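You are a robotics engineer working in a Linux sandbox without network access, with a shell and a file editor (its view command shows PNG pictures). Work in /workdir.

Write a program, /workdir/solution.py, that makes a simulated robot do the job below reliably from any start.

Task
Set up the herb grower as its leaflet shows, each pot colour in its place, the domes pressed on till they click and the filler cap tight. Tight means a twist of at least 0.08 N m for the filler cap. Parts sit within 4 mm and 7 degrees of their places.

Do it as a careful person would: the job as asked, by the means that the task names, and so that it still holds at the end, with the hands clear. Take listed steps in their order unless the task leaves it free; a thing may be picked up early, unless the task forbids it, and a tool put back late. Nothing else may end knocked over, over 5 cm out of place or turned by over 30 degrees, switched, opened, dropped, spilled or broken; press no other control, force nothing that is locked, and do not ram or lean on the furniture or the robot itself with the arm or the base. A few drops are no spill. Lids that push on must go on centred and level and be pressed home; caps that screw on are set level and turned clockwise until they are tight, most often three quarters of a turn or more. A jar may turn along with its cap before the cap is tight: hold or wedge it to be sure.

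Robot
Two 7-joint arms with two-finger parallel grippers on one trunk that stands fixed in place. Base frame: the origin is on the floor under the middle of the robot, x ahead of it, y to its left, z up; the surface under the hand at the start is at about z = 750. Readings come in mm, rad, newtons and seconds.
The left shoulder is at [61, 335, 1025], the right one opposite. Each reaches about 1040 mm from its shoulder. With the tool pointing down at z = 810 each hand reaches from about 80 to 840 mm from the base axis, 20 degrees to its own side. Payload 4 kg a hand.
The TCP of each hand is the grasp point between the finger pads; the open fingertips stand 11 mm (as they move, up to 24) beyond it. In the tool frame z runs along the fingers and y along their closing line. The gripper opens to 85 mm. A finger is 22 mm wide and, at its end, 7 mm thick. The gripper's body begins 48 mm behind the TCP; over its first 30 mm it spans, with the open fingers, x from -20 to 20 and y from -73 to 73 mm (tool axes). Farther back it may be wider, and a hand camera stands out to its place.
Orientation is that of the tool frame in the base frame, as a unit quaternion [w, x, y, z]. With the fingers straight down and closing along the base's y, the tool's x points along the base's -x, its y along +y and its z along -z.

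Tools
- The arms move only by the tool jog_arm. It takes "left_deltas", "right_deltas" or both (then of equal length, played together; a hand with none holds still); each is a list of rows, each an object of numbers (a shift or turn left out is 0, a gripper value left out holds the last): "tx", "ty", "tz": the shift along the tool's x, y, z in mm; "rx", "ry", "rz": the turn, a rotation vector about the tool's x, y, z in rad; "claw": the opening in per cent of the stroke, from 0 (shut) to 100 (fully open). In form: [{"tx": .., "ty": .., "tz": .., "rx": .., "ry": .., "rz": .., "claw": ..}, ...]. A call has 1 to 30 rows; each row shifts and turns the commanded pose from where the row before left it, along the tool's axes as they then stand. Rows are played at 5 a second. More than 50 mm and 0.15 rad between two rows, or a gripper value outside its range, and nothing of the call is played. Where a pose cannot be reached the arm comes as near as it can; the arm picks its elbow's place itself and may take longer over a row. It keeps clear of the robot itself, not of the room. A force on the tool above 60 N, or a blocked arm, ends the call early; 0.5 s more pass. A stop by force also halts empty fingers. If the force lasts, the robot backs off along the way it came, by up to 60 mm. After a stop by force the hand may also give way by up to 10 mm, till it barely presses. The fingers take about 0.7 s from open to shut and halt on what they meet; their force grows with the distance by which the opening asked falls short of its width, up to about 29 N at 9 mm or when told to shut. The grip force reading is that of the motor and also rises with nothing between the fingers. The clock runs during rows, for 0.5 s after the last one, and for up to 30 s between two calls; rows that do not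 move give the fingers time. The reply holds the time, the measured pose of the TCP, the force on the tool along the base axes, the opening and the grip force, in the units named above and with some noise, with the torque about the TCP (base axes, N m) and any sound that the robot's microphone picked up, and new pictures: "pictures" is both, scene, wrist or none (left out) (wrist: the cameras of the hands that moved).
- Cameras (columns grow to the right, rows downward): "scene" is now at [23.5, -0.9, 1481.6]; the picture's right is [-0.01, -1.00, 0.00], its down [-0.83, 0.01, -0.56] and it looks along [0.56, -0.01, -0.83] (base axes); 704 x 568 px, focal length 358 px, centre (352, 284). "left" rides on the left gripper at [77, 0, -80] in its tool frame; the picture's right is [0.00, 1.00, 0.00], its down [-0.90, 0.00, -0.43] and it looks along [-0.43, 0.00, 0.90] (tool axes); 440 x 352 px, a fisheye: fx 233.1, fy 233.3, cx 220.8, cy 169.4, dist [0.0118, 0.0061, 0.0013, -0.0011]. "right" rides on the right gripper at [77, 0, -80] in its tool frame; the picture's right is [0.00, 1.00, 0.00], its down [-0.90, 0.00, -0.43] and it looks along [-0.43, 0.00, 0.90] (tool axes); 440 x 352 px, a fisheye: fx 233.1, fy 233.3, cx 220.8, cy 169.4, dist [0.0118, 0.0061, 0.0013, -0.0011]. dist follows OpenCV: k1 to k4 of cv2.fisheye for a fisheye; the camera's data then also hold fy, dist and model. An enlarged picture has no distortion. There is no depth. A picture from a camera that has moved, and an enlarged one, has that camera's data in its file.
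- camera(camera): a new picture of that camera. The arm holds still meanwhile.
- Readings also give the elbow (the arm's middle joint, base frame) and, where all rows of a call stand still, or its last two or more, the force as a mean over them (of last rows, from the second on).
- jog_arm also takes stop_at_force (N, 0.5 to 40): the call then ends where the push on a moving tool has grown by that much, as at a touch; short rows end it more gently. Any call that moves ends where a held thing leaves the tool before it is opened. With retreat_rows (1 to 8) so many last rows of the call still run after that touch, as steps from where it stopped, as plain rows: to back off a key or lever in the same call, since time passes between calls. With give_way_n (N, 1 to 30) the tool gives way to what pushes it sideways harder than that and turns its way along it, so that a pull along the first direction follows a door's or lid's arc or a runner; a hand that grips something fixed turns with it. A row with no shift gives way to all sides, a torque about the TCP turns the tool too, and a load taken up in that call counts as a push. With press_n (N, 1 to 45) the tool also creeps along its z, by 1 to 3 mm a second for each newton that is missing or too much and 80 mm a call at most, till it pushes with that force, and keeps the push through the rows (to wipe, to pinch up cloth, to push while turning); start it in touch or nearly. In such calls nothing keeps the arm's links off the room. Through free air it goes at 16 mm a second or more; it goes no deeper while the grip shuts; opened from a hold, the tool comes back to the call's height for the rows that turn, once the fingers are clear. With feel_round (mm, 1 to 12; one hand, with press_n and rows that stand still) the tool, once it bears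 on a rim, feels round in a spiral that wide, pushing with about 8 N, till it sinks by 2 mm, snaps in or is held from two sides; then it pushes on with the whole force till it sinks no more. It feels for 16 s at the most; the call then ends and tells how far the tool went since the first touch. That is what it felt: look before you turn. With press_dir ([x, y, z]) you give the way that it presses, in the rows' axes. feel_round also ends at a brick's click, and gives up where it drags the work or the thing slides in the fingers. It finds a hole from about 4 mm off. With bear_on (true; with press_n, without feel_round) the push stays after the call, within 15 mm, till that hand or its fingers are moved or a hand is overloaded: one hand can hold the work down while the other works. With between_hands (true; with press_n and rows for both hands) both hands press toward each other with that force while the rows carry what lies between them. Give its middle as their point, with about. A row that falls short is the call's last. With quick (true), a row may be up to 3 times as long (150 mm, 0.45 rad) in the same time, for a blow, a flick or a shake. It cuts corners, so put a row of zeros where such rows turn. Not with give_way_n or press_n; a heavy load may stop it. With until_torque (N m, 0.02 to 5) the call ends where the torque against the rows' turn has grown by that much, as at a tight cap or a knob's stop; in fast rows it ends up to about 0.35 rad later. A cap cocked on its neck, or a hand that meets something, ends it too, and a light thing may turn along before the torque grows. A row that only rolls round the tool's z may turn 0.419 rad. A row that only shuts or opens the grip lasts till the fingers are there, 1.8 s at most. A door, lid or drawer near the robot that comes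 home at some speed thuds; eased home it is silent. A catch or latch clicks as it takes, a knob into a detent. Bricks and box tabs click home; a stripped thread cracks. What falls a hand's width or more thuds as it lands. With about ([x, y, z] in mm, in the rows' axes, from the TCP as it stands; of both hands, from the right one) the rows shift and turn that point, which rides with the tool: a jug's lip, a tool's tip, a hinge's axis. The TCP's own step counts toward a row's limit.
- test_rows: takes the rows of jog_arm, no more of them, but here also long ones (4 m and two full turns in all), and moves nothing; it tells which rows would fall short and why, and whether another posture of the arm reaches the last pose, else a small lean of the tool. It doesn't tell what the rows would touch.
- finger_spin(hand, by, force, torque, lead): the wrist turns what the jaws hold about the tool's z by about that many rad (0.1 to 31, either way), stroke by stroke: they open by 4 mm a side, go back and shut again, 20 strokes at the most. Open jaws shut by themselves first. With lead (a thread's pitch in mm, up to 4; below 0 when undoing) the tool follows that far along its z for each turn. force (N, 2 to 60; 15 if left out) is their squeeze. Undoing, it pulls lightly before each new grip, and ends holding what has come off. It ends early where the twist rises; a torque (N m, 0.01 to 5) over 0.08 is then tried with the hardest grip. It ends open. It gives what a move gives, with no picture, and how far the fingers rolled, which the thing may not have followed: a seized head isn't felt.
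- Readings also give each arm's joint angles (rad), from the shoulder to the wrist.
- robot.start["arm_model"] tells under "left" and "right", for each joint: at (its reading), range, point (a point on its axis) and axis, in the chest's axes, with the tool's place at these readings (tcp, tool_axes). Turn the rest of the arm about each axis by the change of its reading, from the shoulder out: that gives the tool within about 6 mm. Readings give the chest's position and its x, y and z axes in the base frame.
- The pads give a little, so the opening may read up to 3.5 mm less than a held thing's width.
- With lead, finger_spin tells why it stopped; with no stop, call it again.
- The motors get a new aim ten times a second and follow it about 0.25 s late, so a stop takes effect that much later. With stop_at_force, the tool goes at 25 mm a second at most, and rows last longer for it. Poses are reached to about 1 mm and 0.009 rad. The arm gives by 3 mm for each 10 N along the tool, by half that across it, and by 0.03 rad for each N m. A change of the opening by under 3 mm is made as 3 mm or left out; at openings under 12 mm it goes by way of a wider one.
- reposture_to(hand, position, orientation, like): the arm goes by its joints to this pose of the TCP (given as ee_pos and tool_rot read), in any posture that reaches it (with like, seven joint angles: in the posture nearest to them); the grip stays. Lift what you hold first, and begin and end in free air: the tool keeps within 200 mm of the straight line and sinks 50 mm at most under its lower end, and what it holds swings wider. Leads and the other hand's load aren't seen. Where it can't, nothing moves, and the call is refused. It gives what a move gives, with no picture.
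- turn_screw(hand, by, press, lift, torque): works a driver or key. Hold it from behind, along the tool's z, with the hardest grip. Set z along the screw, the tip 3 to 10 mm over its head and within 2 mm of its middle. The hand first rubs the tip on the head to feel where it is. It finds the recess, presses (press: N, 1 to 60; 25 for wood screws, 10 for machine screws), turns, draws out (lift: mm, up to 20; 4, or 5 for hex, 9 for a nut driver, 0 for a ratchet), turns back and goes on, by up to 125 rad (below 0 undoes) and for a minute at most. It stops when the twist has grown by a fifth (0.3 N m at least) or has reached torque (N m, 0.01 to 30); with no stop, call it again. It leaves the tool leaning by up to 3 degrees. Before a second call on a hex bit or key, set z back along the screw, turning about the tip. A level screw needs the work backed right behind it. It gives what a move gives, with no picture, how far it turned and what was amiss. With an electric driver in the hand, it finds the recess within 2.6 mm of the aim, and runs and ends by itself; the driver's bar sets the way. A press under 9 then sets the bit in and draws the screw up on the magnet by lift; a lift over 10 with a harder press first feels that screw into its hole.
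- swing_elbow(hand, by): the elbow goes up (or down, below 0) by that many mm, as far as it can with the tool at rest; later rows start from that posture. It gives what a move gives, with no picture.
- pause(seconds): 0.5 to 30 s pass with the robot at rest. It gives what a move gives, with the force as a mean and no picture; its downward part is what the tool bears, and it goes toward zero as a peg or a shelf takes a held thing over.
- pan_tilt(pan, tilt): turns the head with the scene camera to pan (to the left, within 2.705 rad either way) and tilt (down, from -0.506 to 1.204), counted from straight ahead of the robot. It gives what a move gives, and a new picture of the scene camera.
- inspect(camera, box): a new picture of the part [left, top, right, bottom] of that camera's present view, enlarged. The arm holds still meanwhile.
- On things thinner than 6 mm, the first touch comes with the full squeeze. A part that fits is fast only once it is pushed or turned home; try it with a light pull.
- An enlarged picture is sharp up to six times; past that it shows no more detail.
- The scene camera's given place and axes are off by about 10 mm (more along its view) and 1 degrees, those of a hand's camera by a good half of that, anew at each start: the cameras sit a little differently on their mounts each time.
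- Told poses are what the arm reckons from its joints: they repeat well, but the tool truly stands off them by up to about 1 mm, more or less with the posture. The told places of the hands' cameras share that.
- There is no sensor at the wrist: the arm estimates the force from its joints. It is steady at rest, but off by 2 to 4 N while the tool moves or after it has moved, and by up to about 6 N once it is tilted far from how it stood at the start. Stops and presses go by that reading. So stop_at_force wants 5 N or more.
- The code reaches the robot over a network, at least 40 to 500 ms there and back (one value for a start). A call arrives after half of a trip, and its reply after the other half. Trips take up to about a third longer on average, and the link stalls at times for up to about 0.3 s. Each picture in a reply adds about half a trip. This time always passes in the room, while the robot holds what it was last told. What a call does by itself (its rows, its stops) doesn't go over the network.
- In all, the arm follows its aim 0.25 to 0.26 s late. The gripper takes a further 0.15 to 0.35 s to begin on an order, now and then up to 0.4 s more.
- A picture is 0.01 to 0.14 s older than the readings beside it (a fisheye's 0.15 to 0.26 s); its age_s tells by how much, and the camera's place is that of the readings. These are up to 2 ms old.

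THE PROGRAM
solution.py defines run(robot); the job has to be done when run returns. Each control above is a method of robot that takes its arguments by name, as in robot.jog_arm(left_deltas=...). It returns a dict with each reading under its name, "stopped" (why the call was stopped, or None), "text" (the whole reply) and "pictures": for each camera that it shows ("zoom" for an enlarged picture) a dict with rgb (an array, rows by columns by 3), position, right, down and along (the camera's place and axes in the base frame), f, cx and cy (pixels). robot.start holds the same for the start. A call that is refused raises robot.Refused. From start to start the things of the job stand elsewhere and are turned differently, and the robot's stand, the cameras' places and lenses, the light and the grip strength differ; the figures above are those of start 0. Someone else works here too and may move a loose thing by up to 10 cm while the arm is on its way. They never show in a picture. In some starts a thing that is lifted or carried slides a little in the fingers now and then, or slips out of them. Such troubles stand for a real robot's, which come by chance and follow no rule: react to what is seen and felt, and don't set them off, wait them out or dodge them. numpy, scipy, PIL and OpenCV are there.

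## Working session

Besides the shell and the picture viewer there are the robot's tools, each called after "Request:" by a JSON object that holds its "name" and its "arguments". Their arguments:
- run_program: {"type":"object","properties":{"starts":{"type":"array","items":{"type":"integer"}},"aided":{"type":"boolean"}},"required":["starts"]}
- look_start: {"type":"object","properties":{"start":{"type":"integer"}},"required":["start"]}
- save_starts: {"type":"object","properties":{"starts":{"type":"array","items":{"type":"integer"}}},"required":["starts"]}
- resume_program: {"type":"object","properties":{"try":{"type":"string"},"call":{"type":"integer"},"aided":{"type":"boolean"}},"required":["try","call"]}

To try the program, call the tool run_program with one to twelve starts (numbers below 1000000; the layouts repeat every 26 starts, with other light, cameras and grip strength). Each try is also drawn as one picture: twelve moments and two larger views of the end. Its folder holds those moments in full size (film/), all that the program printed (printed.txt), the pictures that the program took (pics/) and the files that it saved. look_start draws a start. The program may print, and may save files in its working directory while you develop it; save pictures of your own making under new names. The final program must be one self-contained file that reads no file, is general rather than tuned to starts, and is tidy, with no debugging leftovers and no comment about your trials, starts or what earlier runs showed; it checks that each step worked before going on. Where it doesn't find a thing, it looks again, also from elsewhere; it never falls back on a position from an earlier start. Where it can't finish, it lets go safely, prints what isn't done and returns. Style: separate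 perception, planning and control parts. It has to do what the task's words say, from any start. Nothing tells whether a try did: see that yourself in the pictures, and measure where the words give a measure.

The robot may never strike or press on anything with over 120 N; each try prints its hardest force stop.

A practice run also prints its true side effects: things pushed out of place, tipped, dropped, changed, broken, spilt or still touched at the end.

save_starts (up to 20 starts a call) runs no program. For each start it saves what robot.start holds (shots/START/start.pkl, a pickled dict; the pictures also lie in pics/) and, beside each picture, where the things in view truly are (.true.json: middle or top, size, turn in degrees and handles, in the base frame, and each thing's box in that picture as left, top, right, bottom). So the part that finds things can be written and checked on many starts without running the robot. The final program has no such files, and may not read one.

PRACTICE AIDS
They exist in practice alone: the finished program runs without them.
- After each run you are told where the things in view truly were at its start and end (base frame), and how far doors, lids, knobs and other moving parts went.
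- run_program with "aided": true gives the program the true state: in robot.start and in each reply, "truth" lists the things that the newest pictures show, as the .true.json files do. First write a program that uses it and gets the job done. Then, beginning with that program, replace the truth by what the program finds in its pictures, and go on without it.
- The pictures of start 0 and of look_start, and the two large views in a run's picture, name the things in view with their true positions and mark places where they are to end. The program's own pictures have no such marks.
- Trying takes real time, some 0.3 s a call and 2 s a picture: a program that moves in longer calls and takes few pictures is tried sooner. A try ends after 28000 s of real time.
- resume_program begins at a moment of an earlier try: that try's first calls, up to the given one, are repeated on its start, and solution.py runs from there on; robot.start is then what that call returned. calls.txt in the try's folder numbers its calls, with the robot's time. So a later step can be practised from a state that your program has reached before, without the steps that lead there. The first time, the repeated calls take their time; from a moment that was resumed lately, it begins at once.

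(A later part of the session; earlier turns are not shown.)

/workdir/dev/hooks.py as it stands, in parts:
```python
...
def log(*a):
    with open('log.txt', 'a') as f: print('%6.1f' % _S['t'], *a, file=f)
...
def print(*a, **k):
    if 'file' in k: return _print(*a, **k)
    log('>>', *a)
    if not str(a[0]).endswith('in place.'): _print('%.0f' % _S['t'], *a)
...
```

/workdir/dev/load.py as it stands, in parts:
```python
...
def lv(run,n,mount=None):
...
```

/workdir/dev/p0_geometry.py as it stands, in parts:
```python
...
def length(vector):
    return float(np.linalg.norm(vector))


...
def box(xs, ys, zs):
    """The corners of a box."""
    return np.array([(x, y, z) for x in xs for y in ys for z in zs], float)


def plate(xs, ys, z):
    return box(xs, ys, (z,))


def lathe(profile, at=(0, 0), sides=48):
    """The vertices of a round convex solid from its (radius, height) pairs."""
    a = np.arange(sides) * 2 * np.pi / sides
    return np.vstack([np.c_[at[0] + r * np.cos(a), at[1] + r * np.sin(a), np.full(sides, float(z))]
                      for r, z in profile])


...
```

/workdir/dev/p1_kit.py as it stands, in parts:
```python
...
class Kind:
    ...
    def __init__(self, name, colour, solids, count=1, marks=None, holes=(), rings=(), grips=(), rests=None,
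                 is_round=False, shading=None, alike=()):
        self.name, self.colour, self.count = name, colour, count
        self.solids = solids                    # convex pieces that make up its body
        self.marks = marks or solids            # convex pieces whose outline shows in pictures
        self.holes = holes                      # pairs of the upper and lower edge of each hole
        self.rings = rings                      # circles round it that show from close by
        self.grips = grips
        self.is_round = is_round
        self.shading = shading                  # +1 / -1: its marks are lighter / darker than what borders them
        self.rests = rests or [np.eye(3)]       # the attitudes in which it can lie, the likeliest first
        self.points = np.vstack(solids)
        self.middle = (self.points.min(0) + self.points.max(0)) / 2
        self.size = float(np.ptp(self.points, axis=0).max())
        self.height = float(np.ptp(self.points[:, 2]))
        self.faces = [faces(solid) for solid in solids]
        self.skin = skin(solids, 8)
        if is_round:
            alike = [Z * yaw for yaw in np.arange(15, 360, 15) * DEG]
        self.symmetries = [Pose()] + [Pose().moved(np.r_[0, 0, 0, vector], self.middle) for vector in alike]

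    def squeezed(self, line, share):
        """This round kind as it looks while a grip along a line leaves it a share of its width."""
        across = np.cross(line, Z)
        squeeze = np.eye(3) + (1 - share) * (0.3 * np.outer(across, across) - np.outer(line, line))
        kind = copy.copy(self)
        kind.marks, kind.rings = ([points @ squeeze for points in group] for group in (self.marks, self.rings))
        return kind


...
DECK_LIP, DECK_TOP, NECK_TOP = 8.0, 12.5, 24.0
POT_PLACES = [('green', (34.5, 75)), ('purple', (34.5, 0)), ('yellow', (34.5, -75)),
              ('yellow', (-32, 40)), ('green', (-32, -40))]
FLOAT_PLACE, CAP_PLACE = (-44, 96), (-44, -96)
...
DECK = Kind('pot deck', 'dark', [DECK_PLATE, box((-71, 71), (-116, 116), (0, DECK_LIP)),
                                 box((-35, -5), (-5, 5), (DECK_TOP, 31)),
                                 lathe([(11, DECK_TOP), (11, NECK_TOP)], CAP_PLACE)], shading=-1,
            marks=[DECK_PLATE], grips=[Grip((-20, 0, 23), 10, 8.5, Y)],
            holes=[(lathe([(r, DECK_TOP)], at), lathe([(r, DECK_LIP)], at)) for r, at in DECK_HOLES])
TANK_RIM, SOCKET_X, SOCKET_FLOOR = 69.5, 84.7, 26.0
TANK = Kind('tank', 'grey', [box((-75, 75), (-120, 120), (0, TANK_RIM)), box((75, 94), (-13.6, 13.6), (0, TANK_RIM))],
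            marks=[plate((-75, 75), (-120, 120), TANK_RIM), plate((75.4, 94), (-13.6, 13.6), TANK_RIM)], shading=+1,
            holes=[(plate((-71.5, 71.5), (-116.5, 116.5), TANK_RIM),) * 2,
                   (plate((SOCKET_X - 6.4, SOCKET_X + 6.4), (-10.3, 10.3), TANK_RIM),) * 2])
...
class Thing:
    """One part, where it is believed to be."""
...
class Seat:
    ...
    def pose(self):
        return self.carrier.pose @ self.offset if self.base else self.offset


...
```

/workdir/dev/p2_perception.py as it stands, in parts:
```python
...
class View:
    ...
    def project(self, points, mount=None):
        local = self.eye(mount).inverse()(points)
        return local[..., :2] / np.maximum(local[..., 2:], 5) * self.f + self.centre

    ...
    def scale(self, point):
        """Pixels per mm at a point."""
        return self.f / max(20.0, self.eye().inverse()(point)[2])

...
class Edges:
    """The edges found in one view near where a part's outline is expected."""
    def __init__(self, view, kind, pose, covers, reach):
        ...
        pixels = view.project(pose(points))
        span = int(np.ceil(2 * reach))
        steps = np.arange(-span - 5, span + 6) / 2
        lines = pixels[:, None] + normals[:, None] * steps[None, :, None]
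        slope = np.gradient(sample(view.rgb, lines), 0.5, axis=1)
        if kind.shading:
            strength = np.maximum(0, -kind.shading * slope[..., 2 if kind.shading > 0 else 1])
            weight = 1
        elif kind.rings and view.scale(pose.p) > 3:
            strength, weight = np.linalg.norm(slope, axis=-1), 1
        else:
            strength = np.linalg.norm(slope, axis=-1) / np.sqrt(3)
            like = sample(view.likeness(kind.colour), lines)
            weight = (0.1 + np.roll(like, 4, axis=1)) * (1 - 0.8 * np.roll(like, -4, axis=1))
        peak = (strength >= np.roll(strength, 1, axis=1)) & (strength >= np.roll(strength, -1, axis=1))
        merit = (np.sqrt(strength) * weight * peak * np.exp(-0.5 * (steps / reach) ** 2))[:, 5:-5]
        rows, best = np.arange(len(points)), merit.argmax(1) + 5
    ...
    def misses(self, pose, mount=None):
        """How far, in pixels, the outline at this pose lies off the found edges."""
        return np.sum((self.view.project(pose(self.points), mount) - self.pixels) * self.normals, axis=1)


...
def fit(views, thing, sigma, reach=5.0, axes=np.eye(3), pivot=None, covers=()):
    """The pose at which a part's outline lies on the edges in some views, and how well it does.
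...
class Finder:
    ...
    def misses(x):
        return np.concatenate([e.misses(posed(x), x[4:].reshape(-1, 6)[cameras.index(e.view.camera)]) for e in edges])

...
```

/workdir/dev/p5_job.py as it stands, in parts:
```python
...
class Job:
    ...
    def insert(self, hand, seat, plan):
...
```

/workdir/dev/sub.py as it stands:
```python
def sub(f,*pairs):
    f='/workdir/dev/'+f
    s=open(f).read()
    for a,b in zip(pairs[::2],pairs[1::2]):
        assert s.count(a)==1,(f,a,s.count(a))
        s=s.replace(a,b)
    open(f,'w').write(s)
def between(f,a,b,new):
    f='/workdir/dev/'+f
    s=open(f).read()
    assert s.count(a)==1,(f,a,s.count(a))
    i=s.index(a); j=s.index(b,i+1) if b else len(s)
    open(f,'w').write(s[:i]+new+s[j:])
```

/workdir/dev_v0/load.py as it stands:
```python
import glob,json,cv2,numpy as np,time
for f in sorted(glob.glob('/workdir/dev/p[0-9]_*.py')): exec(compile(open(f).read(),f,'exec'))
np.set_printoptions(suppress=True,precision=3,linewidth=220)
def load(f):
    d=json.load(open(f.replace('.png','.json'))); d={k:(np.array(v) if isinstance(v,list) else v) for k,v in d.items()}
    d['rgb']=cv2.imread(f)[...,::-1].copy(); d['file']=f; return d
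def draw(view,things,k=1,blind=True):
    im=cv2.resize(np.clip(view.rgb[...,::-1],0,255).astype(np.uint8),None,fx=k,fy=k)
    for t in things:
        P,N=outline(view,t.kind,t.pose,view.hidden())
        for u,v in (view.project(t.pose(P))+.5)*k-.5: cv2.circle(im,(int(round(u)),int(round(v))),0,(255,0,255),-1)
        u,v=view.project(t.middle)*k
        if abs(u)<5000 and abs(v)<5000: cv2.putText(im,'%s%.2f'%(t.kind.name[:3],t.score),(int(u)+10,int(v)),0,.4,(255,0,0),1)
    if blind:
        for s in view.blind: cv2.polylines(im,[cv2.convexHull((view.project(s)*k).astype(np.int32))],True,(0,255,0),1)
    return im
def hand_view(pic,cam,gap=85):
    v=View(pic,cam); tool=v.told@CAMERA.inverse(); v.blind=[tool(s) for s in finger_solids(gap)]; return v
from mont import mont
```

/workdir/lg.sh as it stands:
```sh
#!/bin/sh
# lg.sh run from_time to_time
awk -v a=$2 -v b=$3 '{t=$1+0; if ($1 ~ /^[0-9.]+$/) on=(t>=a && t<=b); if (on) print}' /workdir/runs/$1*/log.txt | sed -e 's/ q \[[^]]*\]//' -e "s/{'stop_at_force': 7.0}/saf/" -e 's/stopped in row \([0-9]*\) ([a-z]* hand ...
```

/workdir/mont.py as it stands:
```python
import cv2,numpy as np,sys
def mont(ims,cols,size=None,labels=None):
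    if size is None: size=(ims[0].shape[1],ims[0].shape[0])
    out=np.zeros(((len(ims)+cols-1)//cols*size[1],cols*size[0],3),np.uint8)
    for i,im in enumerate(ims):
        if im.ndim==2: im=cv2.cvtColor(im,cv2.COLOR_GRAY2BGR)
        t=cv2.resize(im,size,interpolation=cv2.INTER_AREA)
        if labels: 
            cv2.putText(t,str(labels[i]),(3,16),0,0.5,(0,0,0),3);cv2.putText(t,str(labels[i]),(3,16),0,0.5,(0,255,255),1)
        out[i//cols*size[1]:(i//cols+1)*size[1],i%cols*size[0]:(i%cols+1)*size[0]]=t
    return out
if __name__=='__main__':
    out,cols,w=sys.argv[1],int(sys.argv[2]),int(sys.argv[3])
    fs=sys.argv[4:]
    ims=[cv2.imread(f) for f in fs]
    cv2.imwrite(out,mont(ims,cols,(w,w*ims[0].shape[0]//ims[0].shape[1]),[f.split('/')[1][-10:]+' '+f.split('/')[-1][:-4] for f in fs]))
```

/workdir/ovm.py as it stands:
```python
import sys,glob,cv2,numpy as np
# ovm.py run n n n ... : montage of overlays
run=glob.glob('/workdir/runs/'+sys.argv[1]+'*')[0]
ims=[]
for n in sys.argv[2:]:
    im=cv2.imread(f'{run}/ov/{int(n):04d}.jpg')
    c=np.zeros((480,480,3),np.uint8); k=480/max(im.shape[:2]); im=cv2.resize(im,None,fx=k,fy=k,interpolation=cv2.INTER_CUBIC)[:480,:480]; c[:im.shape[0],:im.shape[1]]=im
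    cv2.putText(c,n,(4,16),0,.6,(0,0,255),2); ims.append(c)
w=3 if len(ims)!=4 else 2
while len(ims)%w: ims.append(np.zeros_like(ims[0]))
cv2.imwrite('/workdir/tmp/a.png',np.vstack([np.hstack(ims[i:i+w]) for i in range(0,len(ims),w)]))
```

```bash
cd /workdir; for r in 011_start0 011_start2; do ./lg.sh $r 0 600 200 | grep " fit " | cut -c1-120 | sed 's/yaw.*//' ; done | awk '{$1="";print}' | sed 's/ fit //' | head -110
```

```text
59 pot deck q 0.73 moved [ 0.4 -0.5 0.1] [ 0. -0.1 -0.1] true-err [-0.8 -0.5 -0.4] tilt 1
59 tank q 0.86 moved [-0. -0.4 -0. ] [ 0. 0. -0.]
67 pot deck q 0.71 moved [ 0.1 -0.6 0.4] [ 0.1 -0.1 -0.1] true-err [-0.8 -1. 0.2] tilt 0
67 pot deck q 0.72 moved [ 0.1 -0.6 0. ] [ 0. -0. -0.1] true-err [-0.8 -1. -0.1] tilt 0
78 green pot q 0.74 moved [-0.4 -0.5 0. ] [-0.1 -0. -0. ] true-err [-0.7 -1.8 -0.2] tilt 0
78 pot deck q 0.33 moved [-0.7 -0.5 0. ] [ 0. 0. -0.] true-err [-1.5 -1.5 -0.1] tilt 0
86 green pot q 0.95 moved [ 0.4 -0.3 1.8] [0.5 0.3 0. ] true-err [-0.9 -1.3 1.7] tilt 0
86 green pot q 0.67 moved [-0.6 0.7 0. ] [ 0. 0. -0.] true-err [-1.8 -0.4 -0.1] tilt 0
97 purple pot q 0.63 moved [ 0.3 0.2 -0. ] [ 0. -0. 0.] true-err [ 0.8 -0.8 0.1] tilt 0
97 pot deck q 0.56 moved [-0.5 -0.6 0. ] [ 0. -0. -0.] true-err [-1.3 -1.6 -0.1] tilt 0
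105 purple pot q 0.94 moved [-1. -0.2 1.2] [-0.1 0.1 0.1] true-err [-1.3 -1.2 1. ] tilt 0
105 purple pot q 0.72 moved [-1.6 0.2 0. ] [ 0. 0. -0.] true-err [-1.9 -0.8 -0.1] tilt 0
116 yellow pot q 0.99 moved [-0.5 -0.3 -0.1] [-0. 0. 0.] true-err [-1.1 -1.8 -0. ] tilt 0
116 pot deck q 0.50 moved [-0.3 0.2 -0. ] [ 0. 0. -0.] true-err [-1.1 -0.8 -0.1] tilt 0
124 yellow pot q 1.00 moved [-0.1 -0.9 2.4] [ 0. -0.1 0. ] true-err [-1.4 -1.9 2.2] tilt 0
124 yellow pot q 0.44 moved [-0.1 -0.6 0. ] [ 0. -0. 0.] true-err [-1.5 -1.7 -0.1] tilt 0
135 yellow pot q 0.74 moved [-0.5 -0.4 0.1] [-0. 0. -0.] true-err [-1.6 -0.5 0.2] tilt 0
135 pot deck q 0.28 moved [-0.7 0.1 0. ] [-0. 0. 0.] true-err [-1.5 -0.9 -0.1] tilt 0
143 yellow pot q 0.97 moved [ 0.2 -2.3 2.4] [ 0.2 -0.1 -0. ] true-err [-0.6 -2.3 2.3] tilt 0
143 yellow pot q 0.62 moved [-0.5 -0.6 0. ] [-0. 0. -0.] true-err [-1.3 -0.7 -0.1] tilt 0
154 green pot q 0.98 moved [-0.5 -0.1 -0.1] [-0.1 -0. -0. ] true-err [-0.8 -1. -0.2] tilt 1
154 pot deck q 0.62 moved [-0.8 1.1 -0. ] [ 0. -0. -0.] true-err [-1.6 0. -0.1] tilt 0
162 green pot q 0.99 moved [-0.1 -0.8 1.2] [ 0.1 0.1 -0.1] true-err [-0.9 -1.8 1. ] tilt 0
162 green pot q 0.84 moved [ 0.1 -0.8 0. ] [-0. -0. 0.] true-err [-0.8 -1.8 -0.1] tilt 0
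175 plug q 0.91 moved [-0.5 0.2 0. ] [0.1 0.1 0. ] true-err [-1.5 -1.6 -0.9] tilt 1
175 green pot q 0.47 moved [1.2 0.3 0. ] [0. 0. 0.] true-err [-0.7 -1. -0.1] tilt 0
184 plug q 1.00 moved [0.6 1.7 0.1] [-0.2 0. 0. ] true-err [-1.2 -0.7 -0.2] tilt 0
195 plug q 0.96 moved [0.2 0.3 0. ] [ 0.1 0.1 -0. ] true-err [-1.7 -1.3 -0.4] tilt 0
195 purple pot q 0.63 moved [0.8 0.1 0. ] [-0. 0. -0.] true-err [-1. -0.8 -0.1] tilt 0
203 plug q 0.97 moved [1.3 0. 0.2] [0.1 0.2 0. ] true-err [-0.6 -0.8 -0.2] tilt 0
214 plug q 0.99 moved [0.2 0.3 0. ] [ 0.1 0.1 -0. ] true-err [-1.7 -1.5 -0.8] tilt 0
214 yellow pot q 0.64 moved [0.6 0.3 0. ] [-0. 0. 0.] true-err [-0.8 -1.4 -0.1] tilt 0
223 plug q 0.97 moved [ 2. 1.1 -0.1] [-0.1 0.2 -0. ] true-err [-1.5 -0.6 -0.5] tilt 0
243 plug q 0.97 moved [ 0.2 -0.2 0. ] [-0.1 -0. -0. ] true-err [-0.4 -1.8 -0.3] tilt 0
243 yellow pot q 0.51 moved [ 1.2 -0.3 0. ] [ 0. 0. -0.] true-err [-0.2 -1. -0.1] tilt 0
251 plug q 0.97 moved [ 0.8 0.3 -0.1] [-0. 0.1 -0. ] true-err [-0.6 -1.4 -0.4] tilt 0
262 plug q 0.91 moved [ 0.9 -0.4 -0. ] [ 0.1 -0.1 -0. ] true-err [-1.6 1.2 -1. ] tilt 1
262 green pot q 0.66 moved [-1.2 1.5 0. ] [-0. 0. 0.] true-err [-2. -0.3 -0.1] tilt 0
270 plug q 0.94 moved [ 0.6 -0.8 0.1] [-0. 0. 0.] true-err [-1.1 -0.6 -0.2] tilt 0
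281 dome q 0.82 moved [-0.3 0. -0.1] [0.2 0.1 0. ] true-err [-0.7 -0.7 -0.2] tilt 0
281 green pot q 0.56 moved [-0.6 1.5 0. ] [ 0. -0. -0.] true-err [-1.5 0.1 -0.1] tilt 0
293 dome q 1.00 moved [ 2.2 -0.5 -0.5] [ 0.2 -0.1 0. ] true-err [-0.6 -0.9 -0.8] tilt 0
304 dome q 0.99 moved [-0.1 0.1 0. ] [ 0.2 -0.1 0. ] true-err [-1. -0.9 -0.4] tilt 1
304 purple pot q 0.59 moved [ 1.4 1.1 -0. ] [-0. 0. -0.] true-err [-0.4 -0.8 -0.1] tilt 0
315 dome q 0.89 moved [ 0.5 2.4 -0.6] [-0.1 0.1 0. ] true-err [-0.3 -0.5 -0.9] tilt 0
326 dome q 0.97 moved [0. 0. 0.] [ 0. -0. 0.]
326 yellow pot q 0.54 moved [ 0. 1.9 -0. ] [-0. 0. 0.] true-err [-0.4 -0.8 -0.1] tilt 0
338 dome q 0.72 moved [-2.2 3.7 -2. ] [ 0. -0.1 0. ]
349 dome q 0.98 moved [ 0.1 0.2 -0. ] [-0. 0.1 -0. ]
349 yellow pot q 0.42 moved [0.5 1.6 0. ] [-0. 0. -0.] true-err [ 0.2 -0.1 -0.1] tilt 0
59 pot deck q 0.75 moved [0.4 0. 0.2] [ 0.2 -0.1 -0.2] true-err [0.2 0.2 0.1] tilt 0
59 tank q 1.00 moved [-0. 0.2 -0. ] [-0. 0. 0.]
68 pot deck q 0.72 moved [0.6 0.4 1.4] [ 0.1 -0.1 -0.1] true-err [0.4 0.4 1.1] tilt 0
68 pot deck q 0.65 moved [0.5 0.1 0. ] [-0. -0. -0.1] true-err [ 0.3 0.1 -0.3] tilt 0
79 green pot q 0.96 moved [ 0.5 0.4 -0.1] [-0.1 -0.2 0. ] true-err [0.7 0.4 0.4] tilt 0
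79 pot deck q 0.17 moved [0.4 1.1 0. ] [ 0. 0. -0.] true-err [ 0.7 1.2 -0.3] tilt 0
88 green pot q 0.94 moved [ 0.9 -0.4 2.3] [ 0. 0.1 -0. ] true-err [ 0.8 -0.4 2. ] tilt 0
88 green pot q 0.62 moved [-0.1 0.3 0. ] [ 0. -0. -0.] true-err [-0.2 0.3 -0.3] tilt 0
99 purple pot q 0.99 moved [ 0.5 0.4 -0. ] [-0.1 -0.2 -0. ] true-err [-0. 0. 0.1] tilt 0
99 pot deck q 0.31 moved [-0.5 0.6 0. ] [ 0. -0. 0.] true-err [-0.2 0.7 -0.3] tilt 0
107 purple pot q 0.96 moved [-0.1 -0.6 2.5] [-0.3 0.3 -0. ] true-err [ 0.7 -0.6 2.2] tilt 0
107 purple pot q 0.54 moved [-0.2 -0.4 0. ] [0. 0. 0.] true-err [ 0.6 -0.4 -0.3] tilt 0
120 yellow pot q 0.87 moved [-0.3 -0.3 0. ] [-0. 0.1 0. ] true-err [ 0.5 -0.5 -0.4] tilt 1
120 pot deck q 0.33 moved [ 0.5 -0.5 0. ] [ 0. -0. -0.] true-err [ 0.8 -0.4 -0.3] tilt 0
129 yellow pot q 0.99 moved [-1.7 0.5 2.2] [ 0.2 0.1 -0. ] true-err [-1.1 0.5 1.9] tilt 0
129 yellow pot q 0.66 moved [-0.3 0.2 0. ] [-0. -0. -0.] true-err [ 0.4 0.2 -0.3] tilt 0
142 yellow pot q 0.94 moved [0.2 0.3 0. ] [-0.1 -0.1 -0. ] true-err [ 0.4 0.2 -0.1] tilt 0
142 pot deck q 0.19 moved [-0.1 -0.3 0. ] [-0. 0. 0.] true-err [ 0.2 -0.3 -0.3] tilt 0
151 yellow pot q 0.98 moved [ 0.5 -0.7 2.8] [ 0.2 -0.1 0.1] true-err [ 0.8 -0.6 2.5] tilt 0
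151 yellow pot q 0.56 moved [-0.9 0.3 0. ] [0. 0. 0.] true-err [-0.6 0.4 -0.3] tilt 0
162 green pot q 0.98 moved [ 0.1 -0.2 0. ] [ 0. -0. -0.2] true-err [0.4 0.4 0.2] tilt 1
162 pot deck q 0.58 moved [ 0.4 -0.5 0. ] [-0. 0. 0.] true-err [ 0.6 -0.4 -0.3] tilt 0
170 green pot q 0.83 moved [ 0.1 -0.5 1.4] [ 0. -0. -0.] true-err [ 0.3 -0.3 1.1] tilt 0
170 green pot q 0.82 moved [ 0.1 -1.1 0. ] [-0. 0. 0.] true-err [ 0.3 -0.9 -0.3] tilt 0
183 plug q 0.89 moved [-0.2 0. 0. ] [-0.1 0.1 0. ] true-err [-0.3 -0.8 -1.5] tilt 0
183 green pot q 0.64 moved [ 0.6 -1.7 0. ] [ 0. 0. -0.] true-err [ 0.4 -1.4 -0.3] tilt 0
191 plug q 1.00 moved [ 0.1 -0.9 0.9] [ 0.1 0. -0. ] true-err [-0.1 -0.7 0.4] tilt 0
202 plug q 0.82 moved [ 0.3 -0.1 -0. ] [-0.2 -0. 0. ] true-err [-1.4 -1.1 -0.3] tilt 0
202 purple pot q 0.49 moved [-0.5 -0.9 0. ] [ 0. -0. 0.] true-err [-0.9 -1.3 -0.3] tilt 0
210 plug q 0.97 moved [0.6 0.3 0.3] [-0. 0. -0.] true-err [-0.8 -0.1 -0.2] tilt 0
221 plug q 0.81 moved [-0. 0.4 -0. ] [ 0.1 0.1 -0. ] true-err [-0.3 -0.5 -0.8] tilt 0
221 yellow pot q 0.50 moved [-0.4 -0.2 0. ] [ 0. 0. -0.] true-err [ 0. -0. -0.3] tilt 0
232 plug q 0.91 moved [ 0.3 -0.8 0.5] [ 0.1 -0. 0. ] true-err [-0.3 -0.6 -0. ] tilt 0
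243 plug q 0.95 moved [ 0.1 -0.1 -0. ] [ 0.1 -0.2 -0. ] true-err [-0.3 -0.5 -0.6] tilt 0
243 yellow pot q 1.00 moved [ 0.6 -1.3 0. ] [0. 0. 0.] true-err [ 0. -0.9 -0.3] tilt 0
251 plug q 0.62 moved [1.1 0.5 0.4] [-0. 0.2 -0. ] true-err [-0.4 1. -0.1] tilt 0
262 plug q 0.70 moved [-0.5 0.2 -0. ] [ 0.1 0.1 -0. ] true-err [-0.3 -0.1 -1. ] tilt 1
262 green pot q 0.55 moved [-0.5 0.6 0. ] [-0. -0. -0.] true-err [-0.3 -0.3 -0.3] tilt 0
270 plug q 1.00 moved [-0.7 0.9 0.6] [-0.1 -0. 0. ] true-err [-0.4 0. 0.1] tilt 0
282 dome q 0.99 moved [-0. 0.1 0. ] [ 0.1 -0.1 0. ] true-err [-0.4 -1.2 -0.7] tilt 0
282 green pot q 0.39 moved [ 0.1 -0.9 0. ] [-0. -0. 0.] true-err [-0. -0.6 -0.3] tilt 0
291 dome q 0.90 moved [-1.2 -1.5 -0.1] [-0. 0.3 0. ] true-err [-0.4 -0.2 -0.6] tilt 0
302 dome q 1.00 moved [-0.1 -0.2 -0. ] [ 0.1 -0.2 0.1]
302 purple pot q 0.67 moved [-1.4 -0.8 0. ] [ 0. -0. -0.] true-err [-0.8 -0.2 -0.3] tilt 0
315 dome q 0.82 moved [ 0.4 -0.3 -0.6] [0. 0.2 0. ]
328 dome q 0.99 moved [-0.4 -0. -0.1] [-0. 0. 0.] true-err [-0.4 0.3 0. ] tilt 0
328 yellow pot q 0.53 moved [-1.1 -0.9 0. ] [ 0. -0. -0.] true-err [-0.7 -0.7 -0.3] tilt 0
339 dome q 0.83 moved [-1.8 -1.2 -0.5] [0.2 0.1 0. ] true-err [ 0.5 -0. -1.1] tilt 0
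350 dome q 1.00 moved [0. 0.2 0.1] [ 0.1 -0.1 -0. ]
350 yellow pot q 0.47 moved [-0.8 -2. 0. ] [ 0. -0. -0.] true-err [-0.4 -0.6 -0.3] tilt 0
360 dome q 0.73 moved [-1. -0.6 -0.8] [-0. -0.4 -0. ]
371 dome q 0.97 moved [-0.2 0. -0.1] [ 0.1 -0. -0. ]
371 green pot q 0.54 moved [-1.9 0.5 0. ] [-0. -0. -0.] true-err [-0.6 -0.4 -0.3] tilt 0
383 dome q 0.98 moved [ 0.7 -0.9 -0.6] [ 0.1 -0. 0. ]
407 filler cap q 0.97 moved [-0.1 0.1 -0. ] [0. 0. 0.]
407 pot deck q 0.10 moved [-0.4 0. 0. ] [-0. 0. -0.] true-err [-0.1 0.1 -0.3] tilt 0
```

```bash
cd /workdir; python3 ovm.py 011_start2 79 99 88 183 282 350
```

```text
(no output)
```

View /workdir/tmp/a.png

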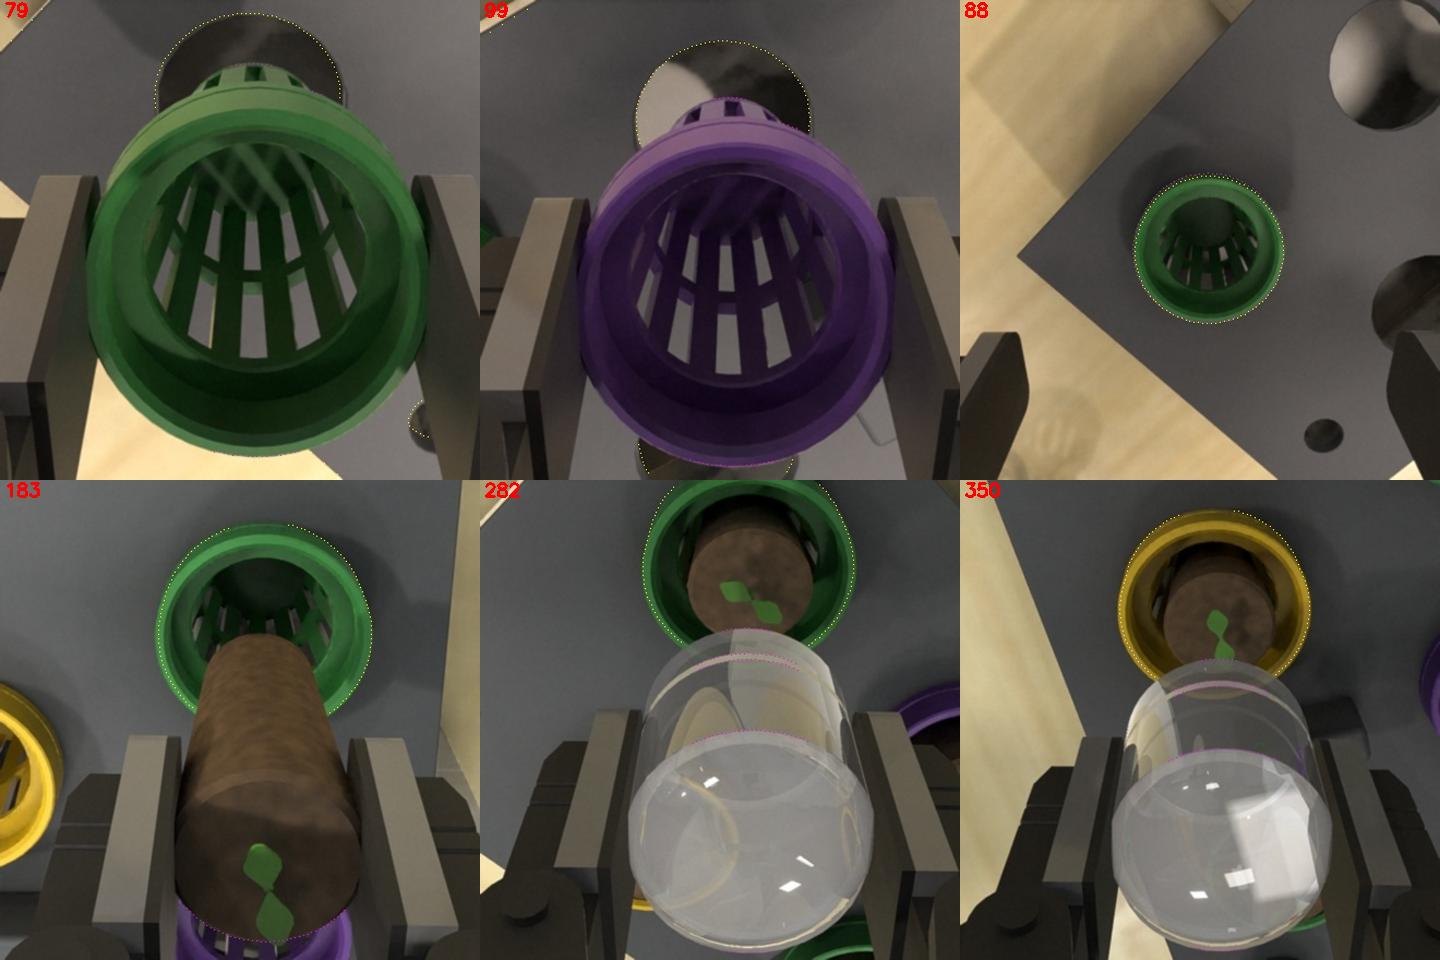

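```bash
cd /workdir; python3 - <<'EOF'
import sys; sys.path.insert(0,'dev')
from sub import *
sub('p1_kit.py','''        kind = copy.copy(self)
        kind.marks, kind.rings = ([points @ squeeze for points in group] for group in (self.marks, self.rings))
        return kind
''','''        return self.showing([mark @ squeeze for mark in self.marks], rings=[ring @ squeeze for ring in self.rings],
                            shading=self.shading)
''',
'''    def squeezed(self''','''    def showing(self, marks=(), holes=(), rings=(), shading=0):
        """This kind with other features to know it by."""
        kind = copy.copy(self)
        kind.marks, kind.holes, kind.rings, kind.shading = list(marks), holes, rings, shading
        return kind

    def squeezed(self''',
"# +1 / -1: its marks are lighter / darker than what borders them","# its marks' edges: +1 lighter, -1 darker, 0 either, None by colour")
sub('p2_perception.py',"elif kind.rings and view.scale(pose.p) > 3:","elif kind.shading == 0 or kind.rings and view.scale(pose.p) > 3:")
EOF
cat > t10.py <<'EOF'
import sys,re; sys.path.insert(0,'dev')
exec(open('dev/load.py').read())
def fits(run,pat):
    L=open(glob.glob(f'runs/{run}*/log.txt')[0]).read()
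    return sorted(set(int(n) for n in re.findall(r'fit (\d+) '+pat,L)))
if __name__=='__main__':
  V=[]
  for run in ('011_start0','011_start2'):
    for n in fits(run,r'\w+ pot '):
        v=lv(run,n)
        if v.load is not None and 'pot' in v.load.kind.name: continue
        P=[t for t in v.built if t.kind.name.endswith(' pot')]
        t=min(P,key=lambda t:length((v.project(t.pose((0,0,45)))-np.array(v.shape[::-1])/2))) if v.load is not None else P[-1]
        V.append((v,t))
  print(len(V))
  for r,ch,top in [(22,1,51),(22.2,1,51),(22.35,1,51),(22.5,1,51),(22.35,.5,51),(22.2,.3,51),(22.35,1.3,51),(22.35,1,51.5)]:
    Q=[]
    for v,t in V:
        k=t.kind.showing([lathe([(r,39.5),(r,top-ch),(r-ch,top)])],shading=None)
        cov=[c for c in v.built if c is not t and c.kind not in (TANK,DECK)]+([v.load] if v.load else [])
        p,q=fit([v],Thing(k,t.pose),(2,2,0,0,0,0),3,covers=cov)
        e=Edges(v,k,p,cov,4); Q.append((q,np.median(e.misses(p))/v.scale(p.p)))
    print(r,ch,top,np.mean(Q,0),np.min(Q,0))
EOF
python3 t10.py
```

```text
30
22 1 51 [ 0.57 -0.28] [ 0.1  -0.55]
22.2 1 51 [0.77  nan] [ 0. nan]
22.35 1 51 [ 0.91 -0.04] [ 0.1  -0.16]
22.5 1 51 [0.84 0.09] [ 0.1  -0.05]
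22.35 0.5 51 [0.88 0.05] [ 0.1  -0.08]
22.2 0.3 51 [ 0.91 -0.05] [ 0.1  -0.21]
22.35 1.3 51 [0.88  nan] [ 0. nan]
22.35 1 51.5 [0.88 0.05] [ 0.1  -0.07]
numpy/_core/fromnumeric.py:3860: RuntimeWarning: Mean of empty slice.
  return _methods._mean(a, axis=axis, dtype=dtype,
numpy/_core/_methods.py:144: RuntimeWarning: invalid value encountered in scalar divide
  ret = ret.dtype.type(ret / rcount)
```

```bash
cd /workdir; cat > t11.py <<'EOF'
from t10 import *
import warnings; warnings.simplefilter('ignore')
def test(V,mk,params,sig=(2,2,0,0,0,0),reach=2.5):
    for par in params:
        Q=[]
        for v,t,extra in V:
            k=mk(t,extra,*par)
            cov=[c for c in v.built if c is not t and c.kind not in (TANK,)]+([v.load] if v.load else [])
            p,q=fit([v],Thing(k,t.pose),sig,reach,covers=cov)
            e=Edges(v,k,p,cov,3); Q.append((q,np.median(e.misses(p))/v.scale(p.p),*(p.p-t.pose.p)[:2]))
        Q=np.array(Q); print(par,Q[:,0].round(2),'res %.2f'%np.nanmean(Q[:,1]),Q[:,2:].round(1).tolist()[:5])
V=[]
for run in ('011_start0','011_start2'):
    i=0
    for n in fits(run,r'\w+ pot '):
        v=lv(run,n)
        if v.load is not None and 'pot' in v.load.kind.name:
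            V.append((v,v.built[1],POT_PLACES[i][1])); i+=1
print('holes')
test(V,lambda t,at,r,lo:DECK.showing(holes=[(lathe([(r,DECK_TOP)],at),lathe([(r,lo)],at))]),[(18.0,8),(18.2,8),(18.4,8),(18.2,12.4),(18.4,12.4),(18.6,12.4),(18.4,9.5)])
print('neck')
V=[(v,v.built[1],0) for v in (lv('011_start2',407),lv('013_start2',410),lv('013_start2',411))+tuple(lv('011_start0',n) for n in fits('011_start0','filler')[:1])]
test(V,lambda t,at,r,ri,z:DECK.showing(marks=[lathe([(r,z)],CAP_PLACE)] if r else [],holes=[(lathe([(ri,z)],CAP_PLACE),)*2] if ri else []),[(10.6,0,25.5),(10.8,0,25.5),(11,0,25.5),(11.2,0,25.5),(0,8.2,25.5),(0,8.4,25.5),(0,8.6,25.5),(0,8.8,25.5),(10.9,8.4,25.5)])
print('float')
V=[(v,v.built[1],0) for v in (lv('014_start2',431),lv('014_start2',432),lv('014_start2',438))]
test(V,lambda t,at,r,lo:DECK.showing(holes=[(lathe([(r,DECK_TOP)],FLOAT_PLACE),lathe([(r,lo)],FLOAT_PLACE))]),[(6.6,8),(6.8,8),(7,8),(6.6,12.4),(6.8,12.4),(7,12.4)])
print('socket')
V=[(v,v.built[0],0) for v in (lv('014_start2',472),lv('014_start2',473),lv('014_start2',477))]
test(V,lambda t,at,a,b:TANK.showing(holes=[(plate((SOCKET_X-a,SOCKET_X+a),(-b,b),TANK_RIM),)*2],shading=1),[(6.4,10.3),(6.7,10.6),(7,11),(7.4,11.3)])
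print('deck outline')
V=[]
for run in ('011_start0','011_start2'):
    for n in fits(run,r''):
        v=lv(run,n)
        if v.load is None and len(v.built)>1: V.append((v,v.built[1],0))
V=V[::2]
test(V,lambda t,at,a,b,lo,sh:DECK.showing([box((-a,a),(-b,b),(lo,DECK_TOP))],shading=sh),[(75,120,8,-1),(75,120,8,0),(75.3,120.3,8,-1),(74.7,119.7,8,-1),(75,120,9,-1)],(3,3,0,0,0,.02),4)
EOF
python3 t11.py
python3 - <<'EOF'
import sys; sys.path.insert(0,'dev')
exec(open('dev/load.py').read())
ims=[cv2.resize(lv('014_start2',n).raw[...,::-1],(640,640)) for n in (477,505)]
cv2.imwrite('tmp/a.png',np.hstack(ims))
EOF
```

```text
holes
(18.0, 8) [0.95 0.91 0.78 0.95 0.8  1.   0.9  0.93 0.96 0.93] res 0.06 [[-0.7, -1.0], [-0.3, -0.7], [-0.2, -2.2], [-0.4, -0.7], [0.1, -1.8]]
(18.2, 8) [0.96 1.   0.8  0.99 0.8  0.97 0.94 0.96 0.99 1.  ] res 0.02 [[-0.8, -0.8], [-0.5, -0.5], [-0.4, -2.1], [-0.5, -0.4], [-0.1, -1.8]]
(18.4, 8) [0.95 0.95 0.9  0.97 0.76 0.94 0.96 0.99 0.95 0.85] res -0.02 [[-1.1, -0.7], [-0.7, -0.4], [-0.6, -2.0], [-0.5, -0.2], [-0.1, -1.3]]
(18.2, 12.4) [0.95 0.88 0.87 0.94 0.85 0.96 0.84 0.95 0.9  0.92] res -0.01 [[-0.9, -0.9], [-0.5, -0.5], [-0.5, -1.3], [-0.7, -0.5], [-0.2, -1.1]]
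(18.4, 12.4) [1.   0.94 0.94 0.94 0.97 0.99 0.93 0.97 0.94 0.94] res 0.01 [[-1.1, -0.7], [-0.8, -0.4], [-0.9, -1.4], [-0.8, -0.3], [-0.6, -1.1]]
(18.6, 12.4) [0.94 0.86 1.   0.96 0.98 0.97 0.81 0.93 0.96 1.  ] res -0.06 [[-1.1, -0.4], [-0.9, -0.3], [-1.0, -1.2], [-0.7, -0.1], [-0.7, -0.9]]
(18.4, 9.5) [0.93 0.89 0.82 0.95 0.81 0.96 0.9  0.77 0.84 0.92] res -0.02 [[-1.1, -0.8], [-0.8, -0.4], [-0.6, -1.7], [-0.7, -0.3], [-0.2, -1.2]]
neck
(10.6, 0, 25.5) [1.   0.97 0.9  0.6 ] res -0.00 [[0.4, 1.2], [0.3, 1.7], [0.0, 1.7], [-1.5, -0.2]]
(10.8, 0, 25.5) [1.   0.98 0.9  0.57] res 0.01 [[0.2, 1.1], [0.1, 1.5], [-0.2, 1.6], [-1.2, -0.5]]
(11, 0, 25.5) [0.97 0.97 0.85 0.58] res 0.02 [[0.2, 0.9], [0.1, 1.3], [-0.3, 1.4], [-1.0, -0.8]]
(11.2, 0, 25.5) [0.99 0.99 0.7  0.6 ] res 0.04 [[-0.0, 0.7], [-0.1, 1.1], [-0.4, 1.2], [-0.7, -1.0]]
(0, 8.2, 25.5) [1.   1.   0.65 1.  ] res 0.00 [[-0.0, 0.9], [-0.1, 1.2], [-0.2, 1.0], [-0.5, 2.1]]
(0, 8.4, 25.5) [1.  1.  0.6 1. ] res -0.01 [[-0.0, 0.6], [-0.2, 1.0], [-0.4, 0.9], [-0.8, 2.0]]
(0, 8.6, 25.5) [1.   1.   0.55 1.  ] res -0.03 [[-0.2, 0.4], [-0.3, 0.9], [-0.5, 0.7], [-1.0, 1.8]]
(0, 8.8, 25.5) [0.92 0.92 0.55 0.96] res -0.06 [[-0.5, 0.3], [-0.5, 0.7], [-0.7, 0.6], [-1.1, 1.6]]
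(10.9, 8.4, 25.5) [0.9  0.89 0.88 0.45] res -0.06 [[0.2, 1.0], [0.1, 1.4], [-0.4, 1.3], [-0.9, -0.7]]
float
(6.6, 8) [0.69 0.55 0.96] res 0.14 [[-2.1, -1.0], [-2.0, -1.0], [-2.0, -0.7]]
(6.8, 8) [1.   0.55 1.  ] res 0.02 [[-2.2, -1.2], [-2.0, -1.2], [-2.0, -0.9]]
(7, 8) [1.   0.55 0.98] res -0.09 [[-2.2, -1.3], [-2.0, -1.4], [-2.1, -1.2]]
(6.6, 12.4) [0.76 0.88 1.  ] res 0.02 [[-2.1, -0.9], [-2.1, -1.0], [-2.0, -0.7]]
(6.8, 12.4) [0.73 0.95 0.98] res -0.00 [[-2.2, -1.2], [-2.1, -1.2], [-2.0, -0.9]]
(7, 12.4) [0.95 0.91 0.94] res -0.03 [[-2.3, -1.4], [-2.1, -1.5], [-2.2, -1.1]]
socket
(6.4, 10.3) [1.  0.8 0.6] res -0.09 [[0.2, -0.4], [-0.2, -0.6], [-0.0, -0.1]]
(6.7, 10.6) [0.65 0.8  1.  ] res -0.03 [[-0.2, -0.1], [-0.5, -0.5], [-0.0, -0.7]]
(7, 11) [0.65 0.6  0.82] res -0.05 [[-0.4, 0.5], [-0.8, 0.1], [-0.0, -0.4]]
(7.4, 11.3) [0.6  0.6  0.58] res -0.02 [[-0.8, 0.7], [-1.2, 0.5], [-0.0, -0.1]]
deck outline
(75, 120, 8, -1) [1.   0.94 1.   0.84 0.82 1.   0.84 1.   0.49 0.96 0.94 1.   0.72 1.   0.78 0.67 0.88] res -0.02 [[0.2, -0.6], [-0.2, 0.0], [-1.1, 0.2], [0.4, 0.0], [-0.1, -0.5]]
(75, 120, 8, 0) [1.   0.94 1.   0.78 0.91 1.   0.89 1.   0.54 0.96 1.   1.   0.74 1.   0.78 0.71 1.  ] res -0.02 [[0.2, -0.6], [-0.2, 0.0], [-1.1, 0.2], [0.1, 0.1], [-0.1, -0.5]]
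(75.3, 120.3, 8, -1) [1.   0.98 1.   0.9  0.91 1.   0.91 1.   0.49 0.96 0.94 1.   0.9  1.   0.97 0.82 0.88] res 0.00 [[0.2, -0.6], [-0.5, 0.0], [-0.7, -0.1], [0.1, -0.3], [-0.4, -0.2]]
(74.7, 119.7, 8, -1) [0.85 0.94 1.   0.86 0.82 1.   0.54 1.   0.5  0.96 0.94 1.   0.72 1.   0.77 0.64 0.88] res -0.03 [[0.2, -0.9], [0.1, -0.0], [-1.3, 0.5], [0.7, 0.4], [0.2, -0.8]]
(75, 120, 9, -1) [1.   0.94 1.   0.86 0.83 1.   0.86 1.   0.49 0.96 0.94 1.   0.71 1.   0.77 0.65 0.88] res -0.02 [[0.2, -0.6], [-0.2, 0.0], [-1.1, 0.2], [0.4, 0.1], [-0.1, -0.5]]
```

View /workdir/tmp/a.png

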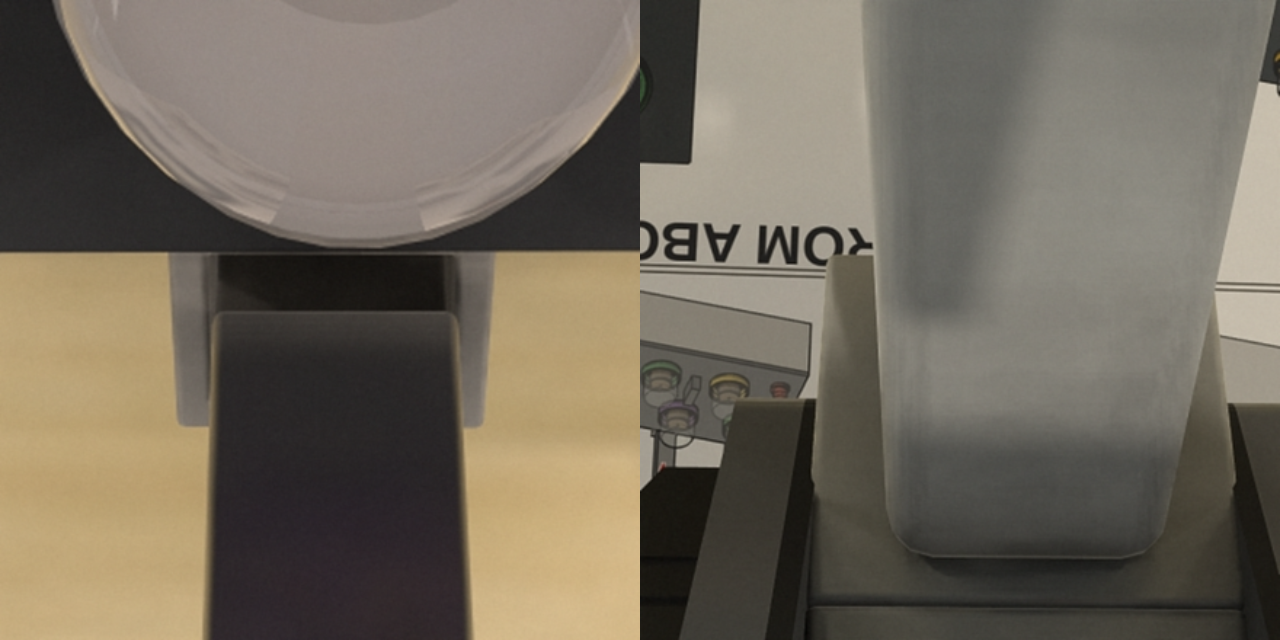

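```bash
cd /workdir; ./lg.sh 011_start0 370 405 230; python3 ovm.py 011_start0 228 236 2>&1 | tail -1; ls runs/011_start0/ov | tr '\n' ' '
```

```text
 370.6 #222 r 3 [ 596.2 -119.3 890.4] yaw 45 tilt 0 F [2.5, 1.2, 2.9] g 85.2 
 370.6 fit 223 plug q 0.97 moved [ 2. 1.1 -0.1] [-0.1 0.2 -0. ] true-err [-1.5 -0.6 -0.5] tilt 0 yaw 98.0
 370.6 >> The plug is in place.
 370.6 == state 223 before plug 10
 370.6 plan plug [ 591.2 -415.8 777. ] 1.3s cost 1.4 side -1 pick [ 591.2 -415.8 810.9] yaw 30 tilt 0 gap 50 drop 12.2 -> seat [531.7 -1.7 848.6] yaw 75 tilt 0
 375.4 #225 r 9 [ 595.5 -412.4 870.4] yaw 30 tilt -0 F [2.1, -1.9, 2.3] g 85.2 
 375.4 notice [226] 0.9s plug [ 590.9 -415.1 777. ] 0.88; dome [ 423.8 -421.9 768.5] 0.74
 375.4 plan plug [ 590.9 -415.1 777. ] 1.3s cost 1.4 side -1 pick [ 590.9 -415.1 810.9] yaw 15 tilt 0 gap 50 drop 12.2 -> seat [531.7 -1.7 848.6] yaw 75 tilt 0
 380.1 #228 r 5 [ 591.5 -414.8 863.1] yaw 15 tilt 0 F [2.4, 0.5, 2.5] g 51.2 
 381.5 #229 r 3 [ 590.2 -415.7 837.7] yaw 15 tilt -0 F [1.4, -0.7, 3.7] g 51.2 
 382.9 #230 r 3 [ 591.1 -414.3 837.9] yaw 15 tilt -0 F [2.1, -1.7, 3.8] g 51.2 
 384.3 #231 r 3 [ 590.7 -415.4 838.2] yaw 15 tilt -0 F [3.5, 3.4, 3.3] g 51.2 
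 386.2 #232 r 7 saf [ 590.5 -415.4 823.8] yaw 15 tilt -0 F [-0.2, -0.9, 2.3] g 50.8 TOUCH6 
 386.2 >> Trouble: the fingers touched something on the way down to the plug.
 386.2 plan plug [ 590.9 -415.1 777. ] 1.4s cost 1.4 side -1 pick [ 590.9 -415.1 810.9] yaw 15 tilt 0 gap 50 drop 12.2 -> seat [531.7 -1.7 848.6] yaw 75 tilt 0
 389.5 #234 r 4 [ 596.7 -413. 872.1] yaw 15 tilt 0 F [0.5, -0.7, -0.6] g 85.2 
 389.5 notice [235] 0.8s plug [ 590.8 -414.6 777. ] 0.88; dome [ 423.8 -421.9 768.5] 0.74
 389.5 plan plug [ 590.8 -414.6 777. ] 1.3s cost 1.4 side -1 pick [ 590.8 -414.6 810.9] yaw 30 tilt 0 gap 50 drop 12.2 -> seat [531.7 -1.7 848.6] yaw 75 tilt 0
 394.1 #237 r 5 [ 591.2 -415.2 862.7] yaw 30 tilt 0 F [3.0, 0.4, 2.7] g 51.2 
 395.5 #238 r 3 [ 590.4 -414.8 837.7] yaw 30 tilt -0 F [0.6, 0.2, 3.4] g 50.8 
 397.7 #239 r 7 saf [ 590.6 -414.6 810.9] yaw 30 tilt -0 F [1.2, -0.1, 2.3] g 50.8 
 399.6 #240 r 1 [ 590.7 -414.9 811.8] yaw 30 tilt -0 F [1.6, -0.6, 4.6] g 24.4 
 404.9 #242 r 20 [530.5 -2.3 919.5] yaw 75 tilt -0 F [1.2, -0.5, 3.5] g 24.4 
 404.9 fit 243 plug q 0.97 moved [ 0.2 -0.2 0. ] [-0.1 -0. -0. ] true-err [-0.4 -1.8 -0.3] tilt 0 yaw 141.0
 404.9 fit 243 yellow pot q 0.51 moved [ 1.2 -0.3 0. ] [ 0. 0. -0.] true-err [-0.2 -1. -0.1] tilt 0 yaw -72.0
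AttributeError: 'NoneType' object has no attribute 'shape'
0005.jpg 0008.jpg 0011.jpg 0014.jpg 0028.jpg 0031.jpg 0034.jpg 0037.jpg 0051.jpg 0059.jpg 0067.jpg 0070.jpg 0078.jpg 0086.jpg 0089.jpg 0097.jpg 0105.jpg 0108.jpg 0116.jpg 0124.jpg 0127.jpg 0135.jpg 0143.jpg 0146.jpg 0154.jpg 0162.jpg 0167.jpg 0175.jpg 0184.jpg 0187.jpg 0195.jpg 0203.jpg 0206.jpg 0214.jpg 0223.jpg 0226.jpg 0235.jpg 0243.jpg 0251.jpg 0254.jpg 0262.jpg 0270.jpg 0273.jpg 0281.jpg 0293.jpg 0296.jpg 0304.jpg 0315.jpg 0318.jpg 0326.jpg 0338.jpg 0341.jpg 0349.jpg 0361.jpg 0364.jpg 0367.jpg 0370.jpg 0378.jpg 0390.jpg 0393.jpg 0406.jpg 0414.jpg 0423.jpg 0432.jpg 0443.jpg 0446.jpg 0454.jpg 0463.jpg 0470.jpg 
```

```bash
cd /workdir; grep -n "def showing" -A8 dev/p1_kit.py; grep -n "shading == 0" dev/p2_perception.py; ls runs | tail -4; ls -la dev/p*.py
```

```text
45:    def showing(self, marks=(), holes=(), rings=(), shading=0):
46-        """This kind with other features to know it by."""
47-        kind = copy.copy(self)
48-        kind.marks, kind.holes, kind.rings, kind.shading = list(marks), holes, rings, shading
49-        return kind
50-
51-    def squeezed(self, line, share):
52-        """This round kind as it looks while a grip along a line leaves it a share of its width."""
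53-        across = np.cross(line, Z)
225:        elif kind.shading == 0 or kind.rings and view.scale(pose.p) > 3:
011_start4
012_start2
013_start2
014_start2
-rw-r--r-- 1 agent agent  3584 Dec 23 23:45 dev/p0_geometry.py
-rw-r--r-- 1 agent agent 12315 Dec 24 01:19 dev/p1_kit.py
-rw-r--r-- 1 agent agent 31022 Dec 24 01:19 dev/p2_perception.py
-rw-r--r-- 1 agent agent 14854 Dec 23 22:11 dev/p3_planning.py
-rw-r--r-- 1 agent agent  7716 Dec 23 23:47 dev/p4_control.py
-rw-r--r-- 1 agent agent 10961 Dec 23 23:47 dev/p5_job.py
```

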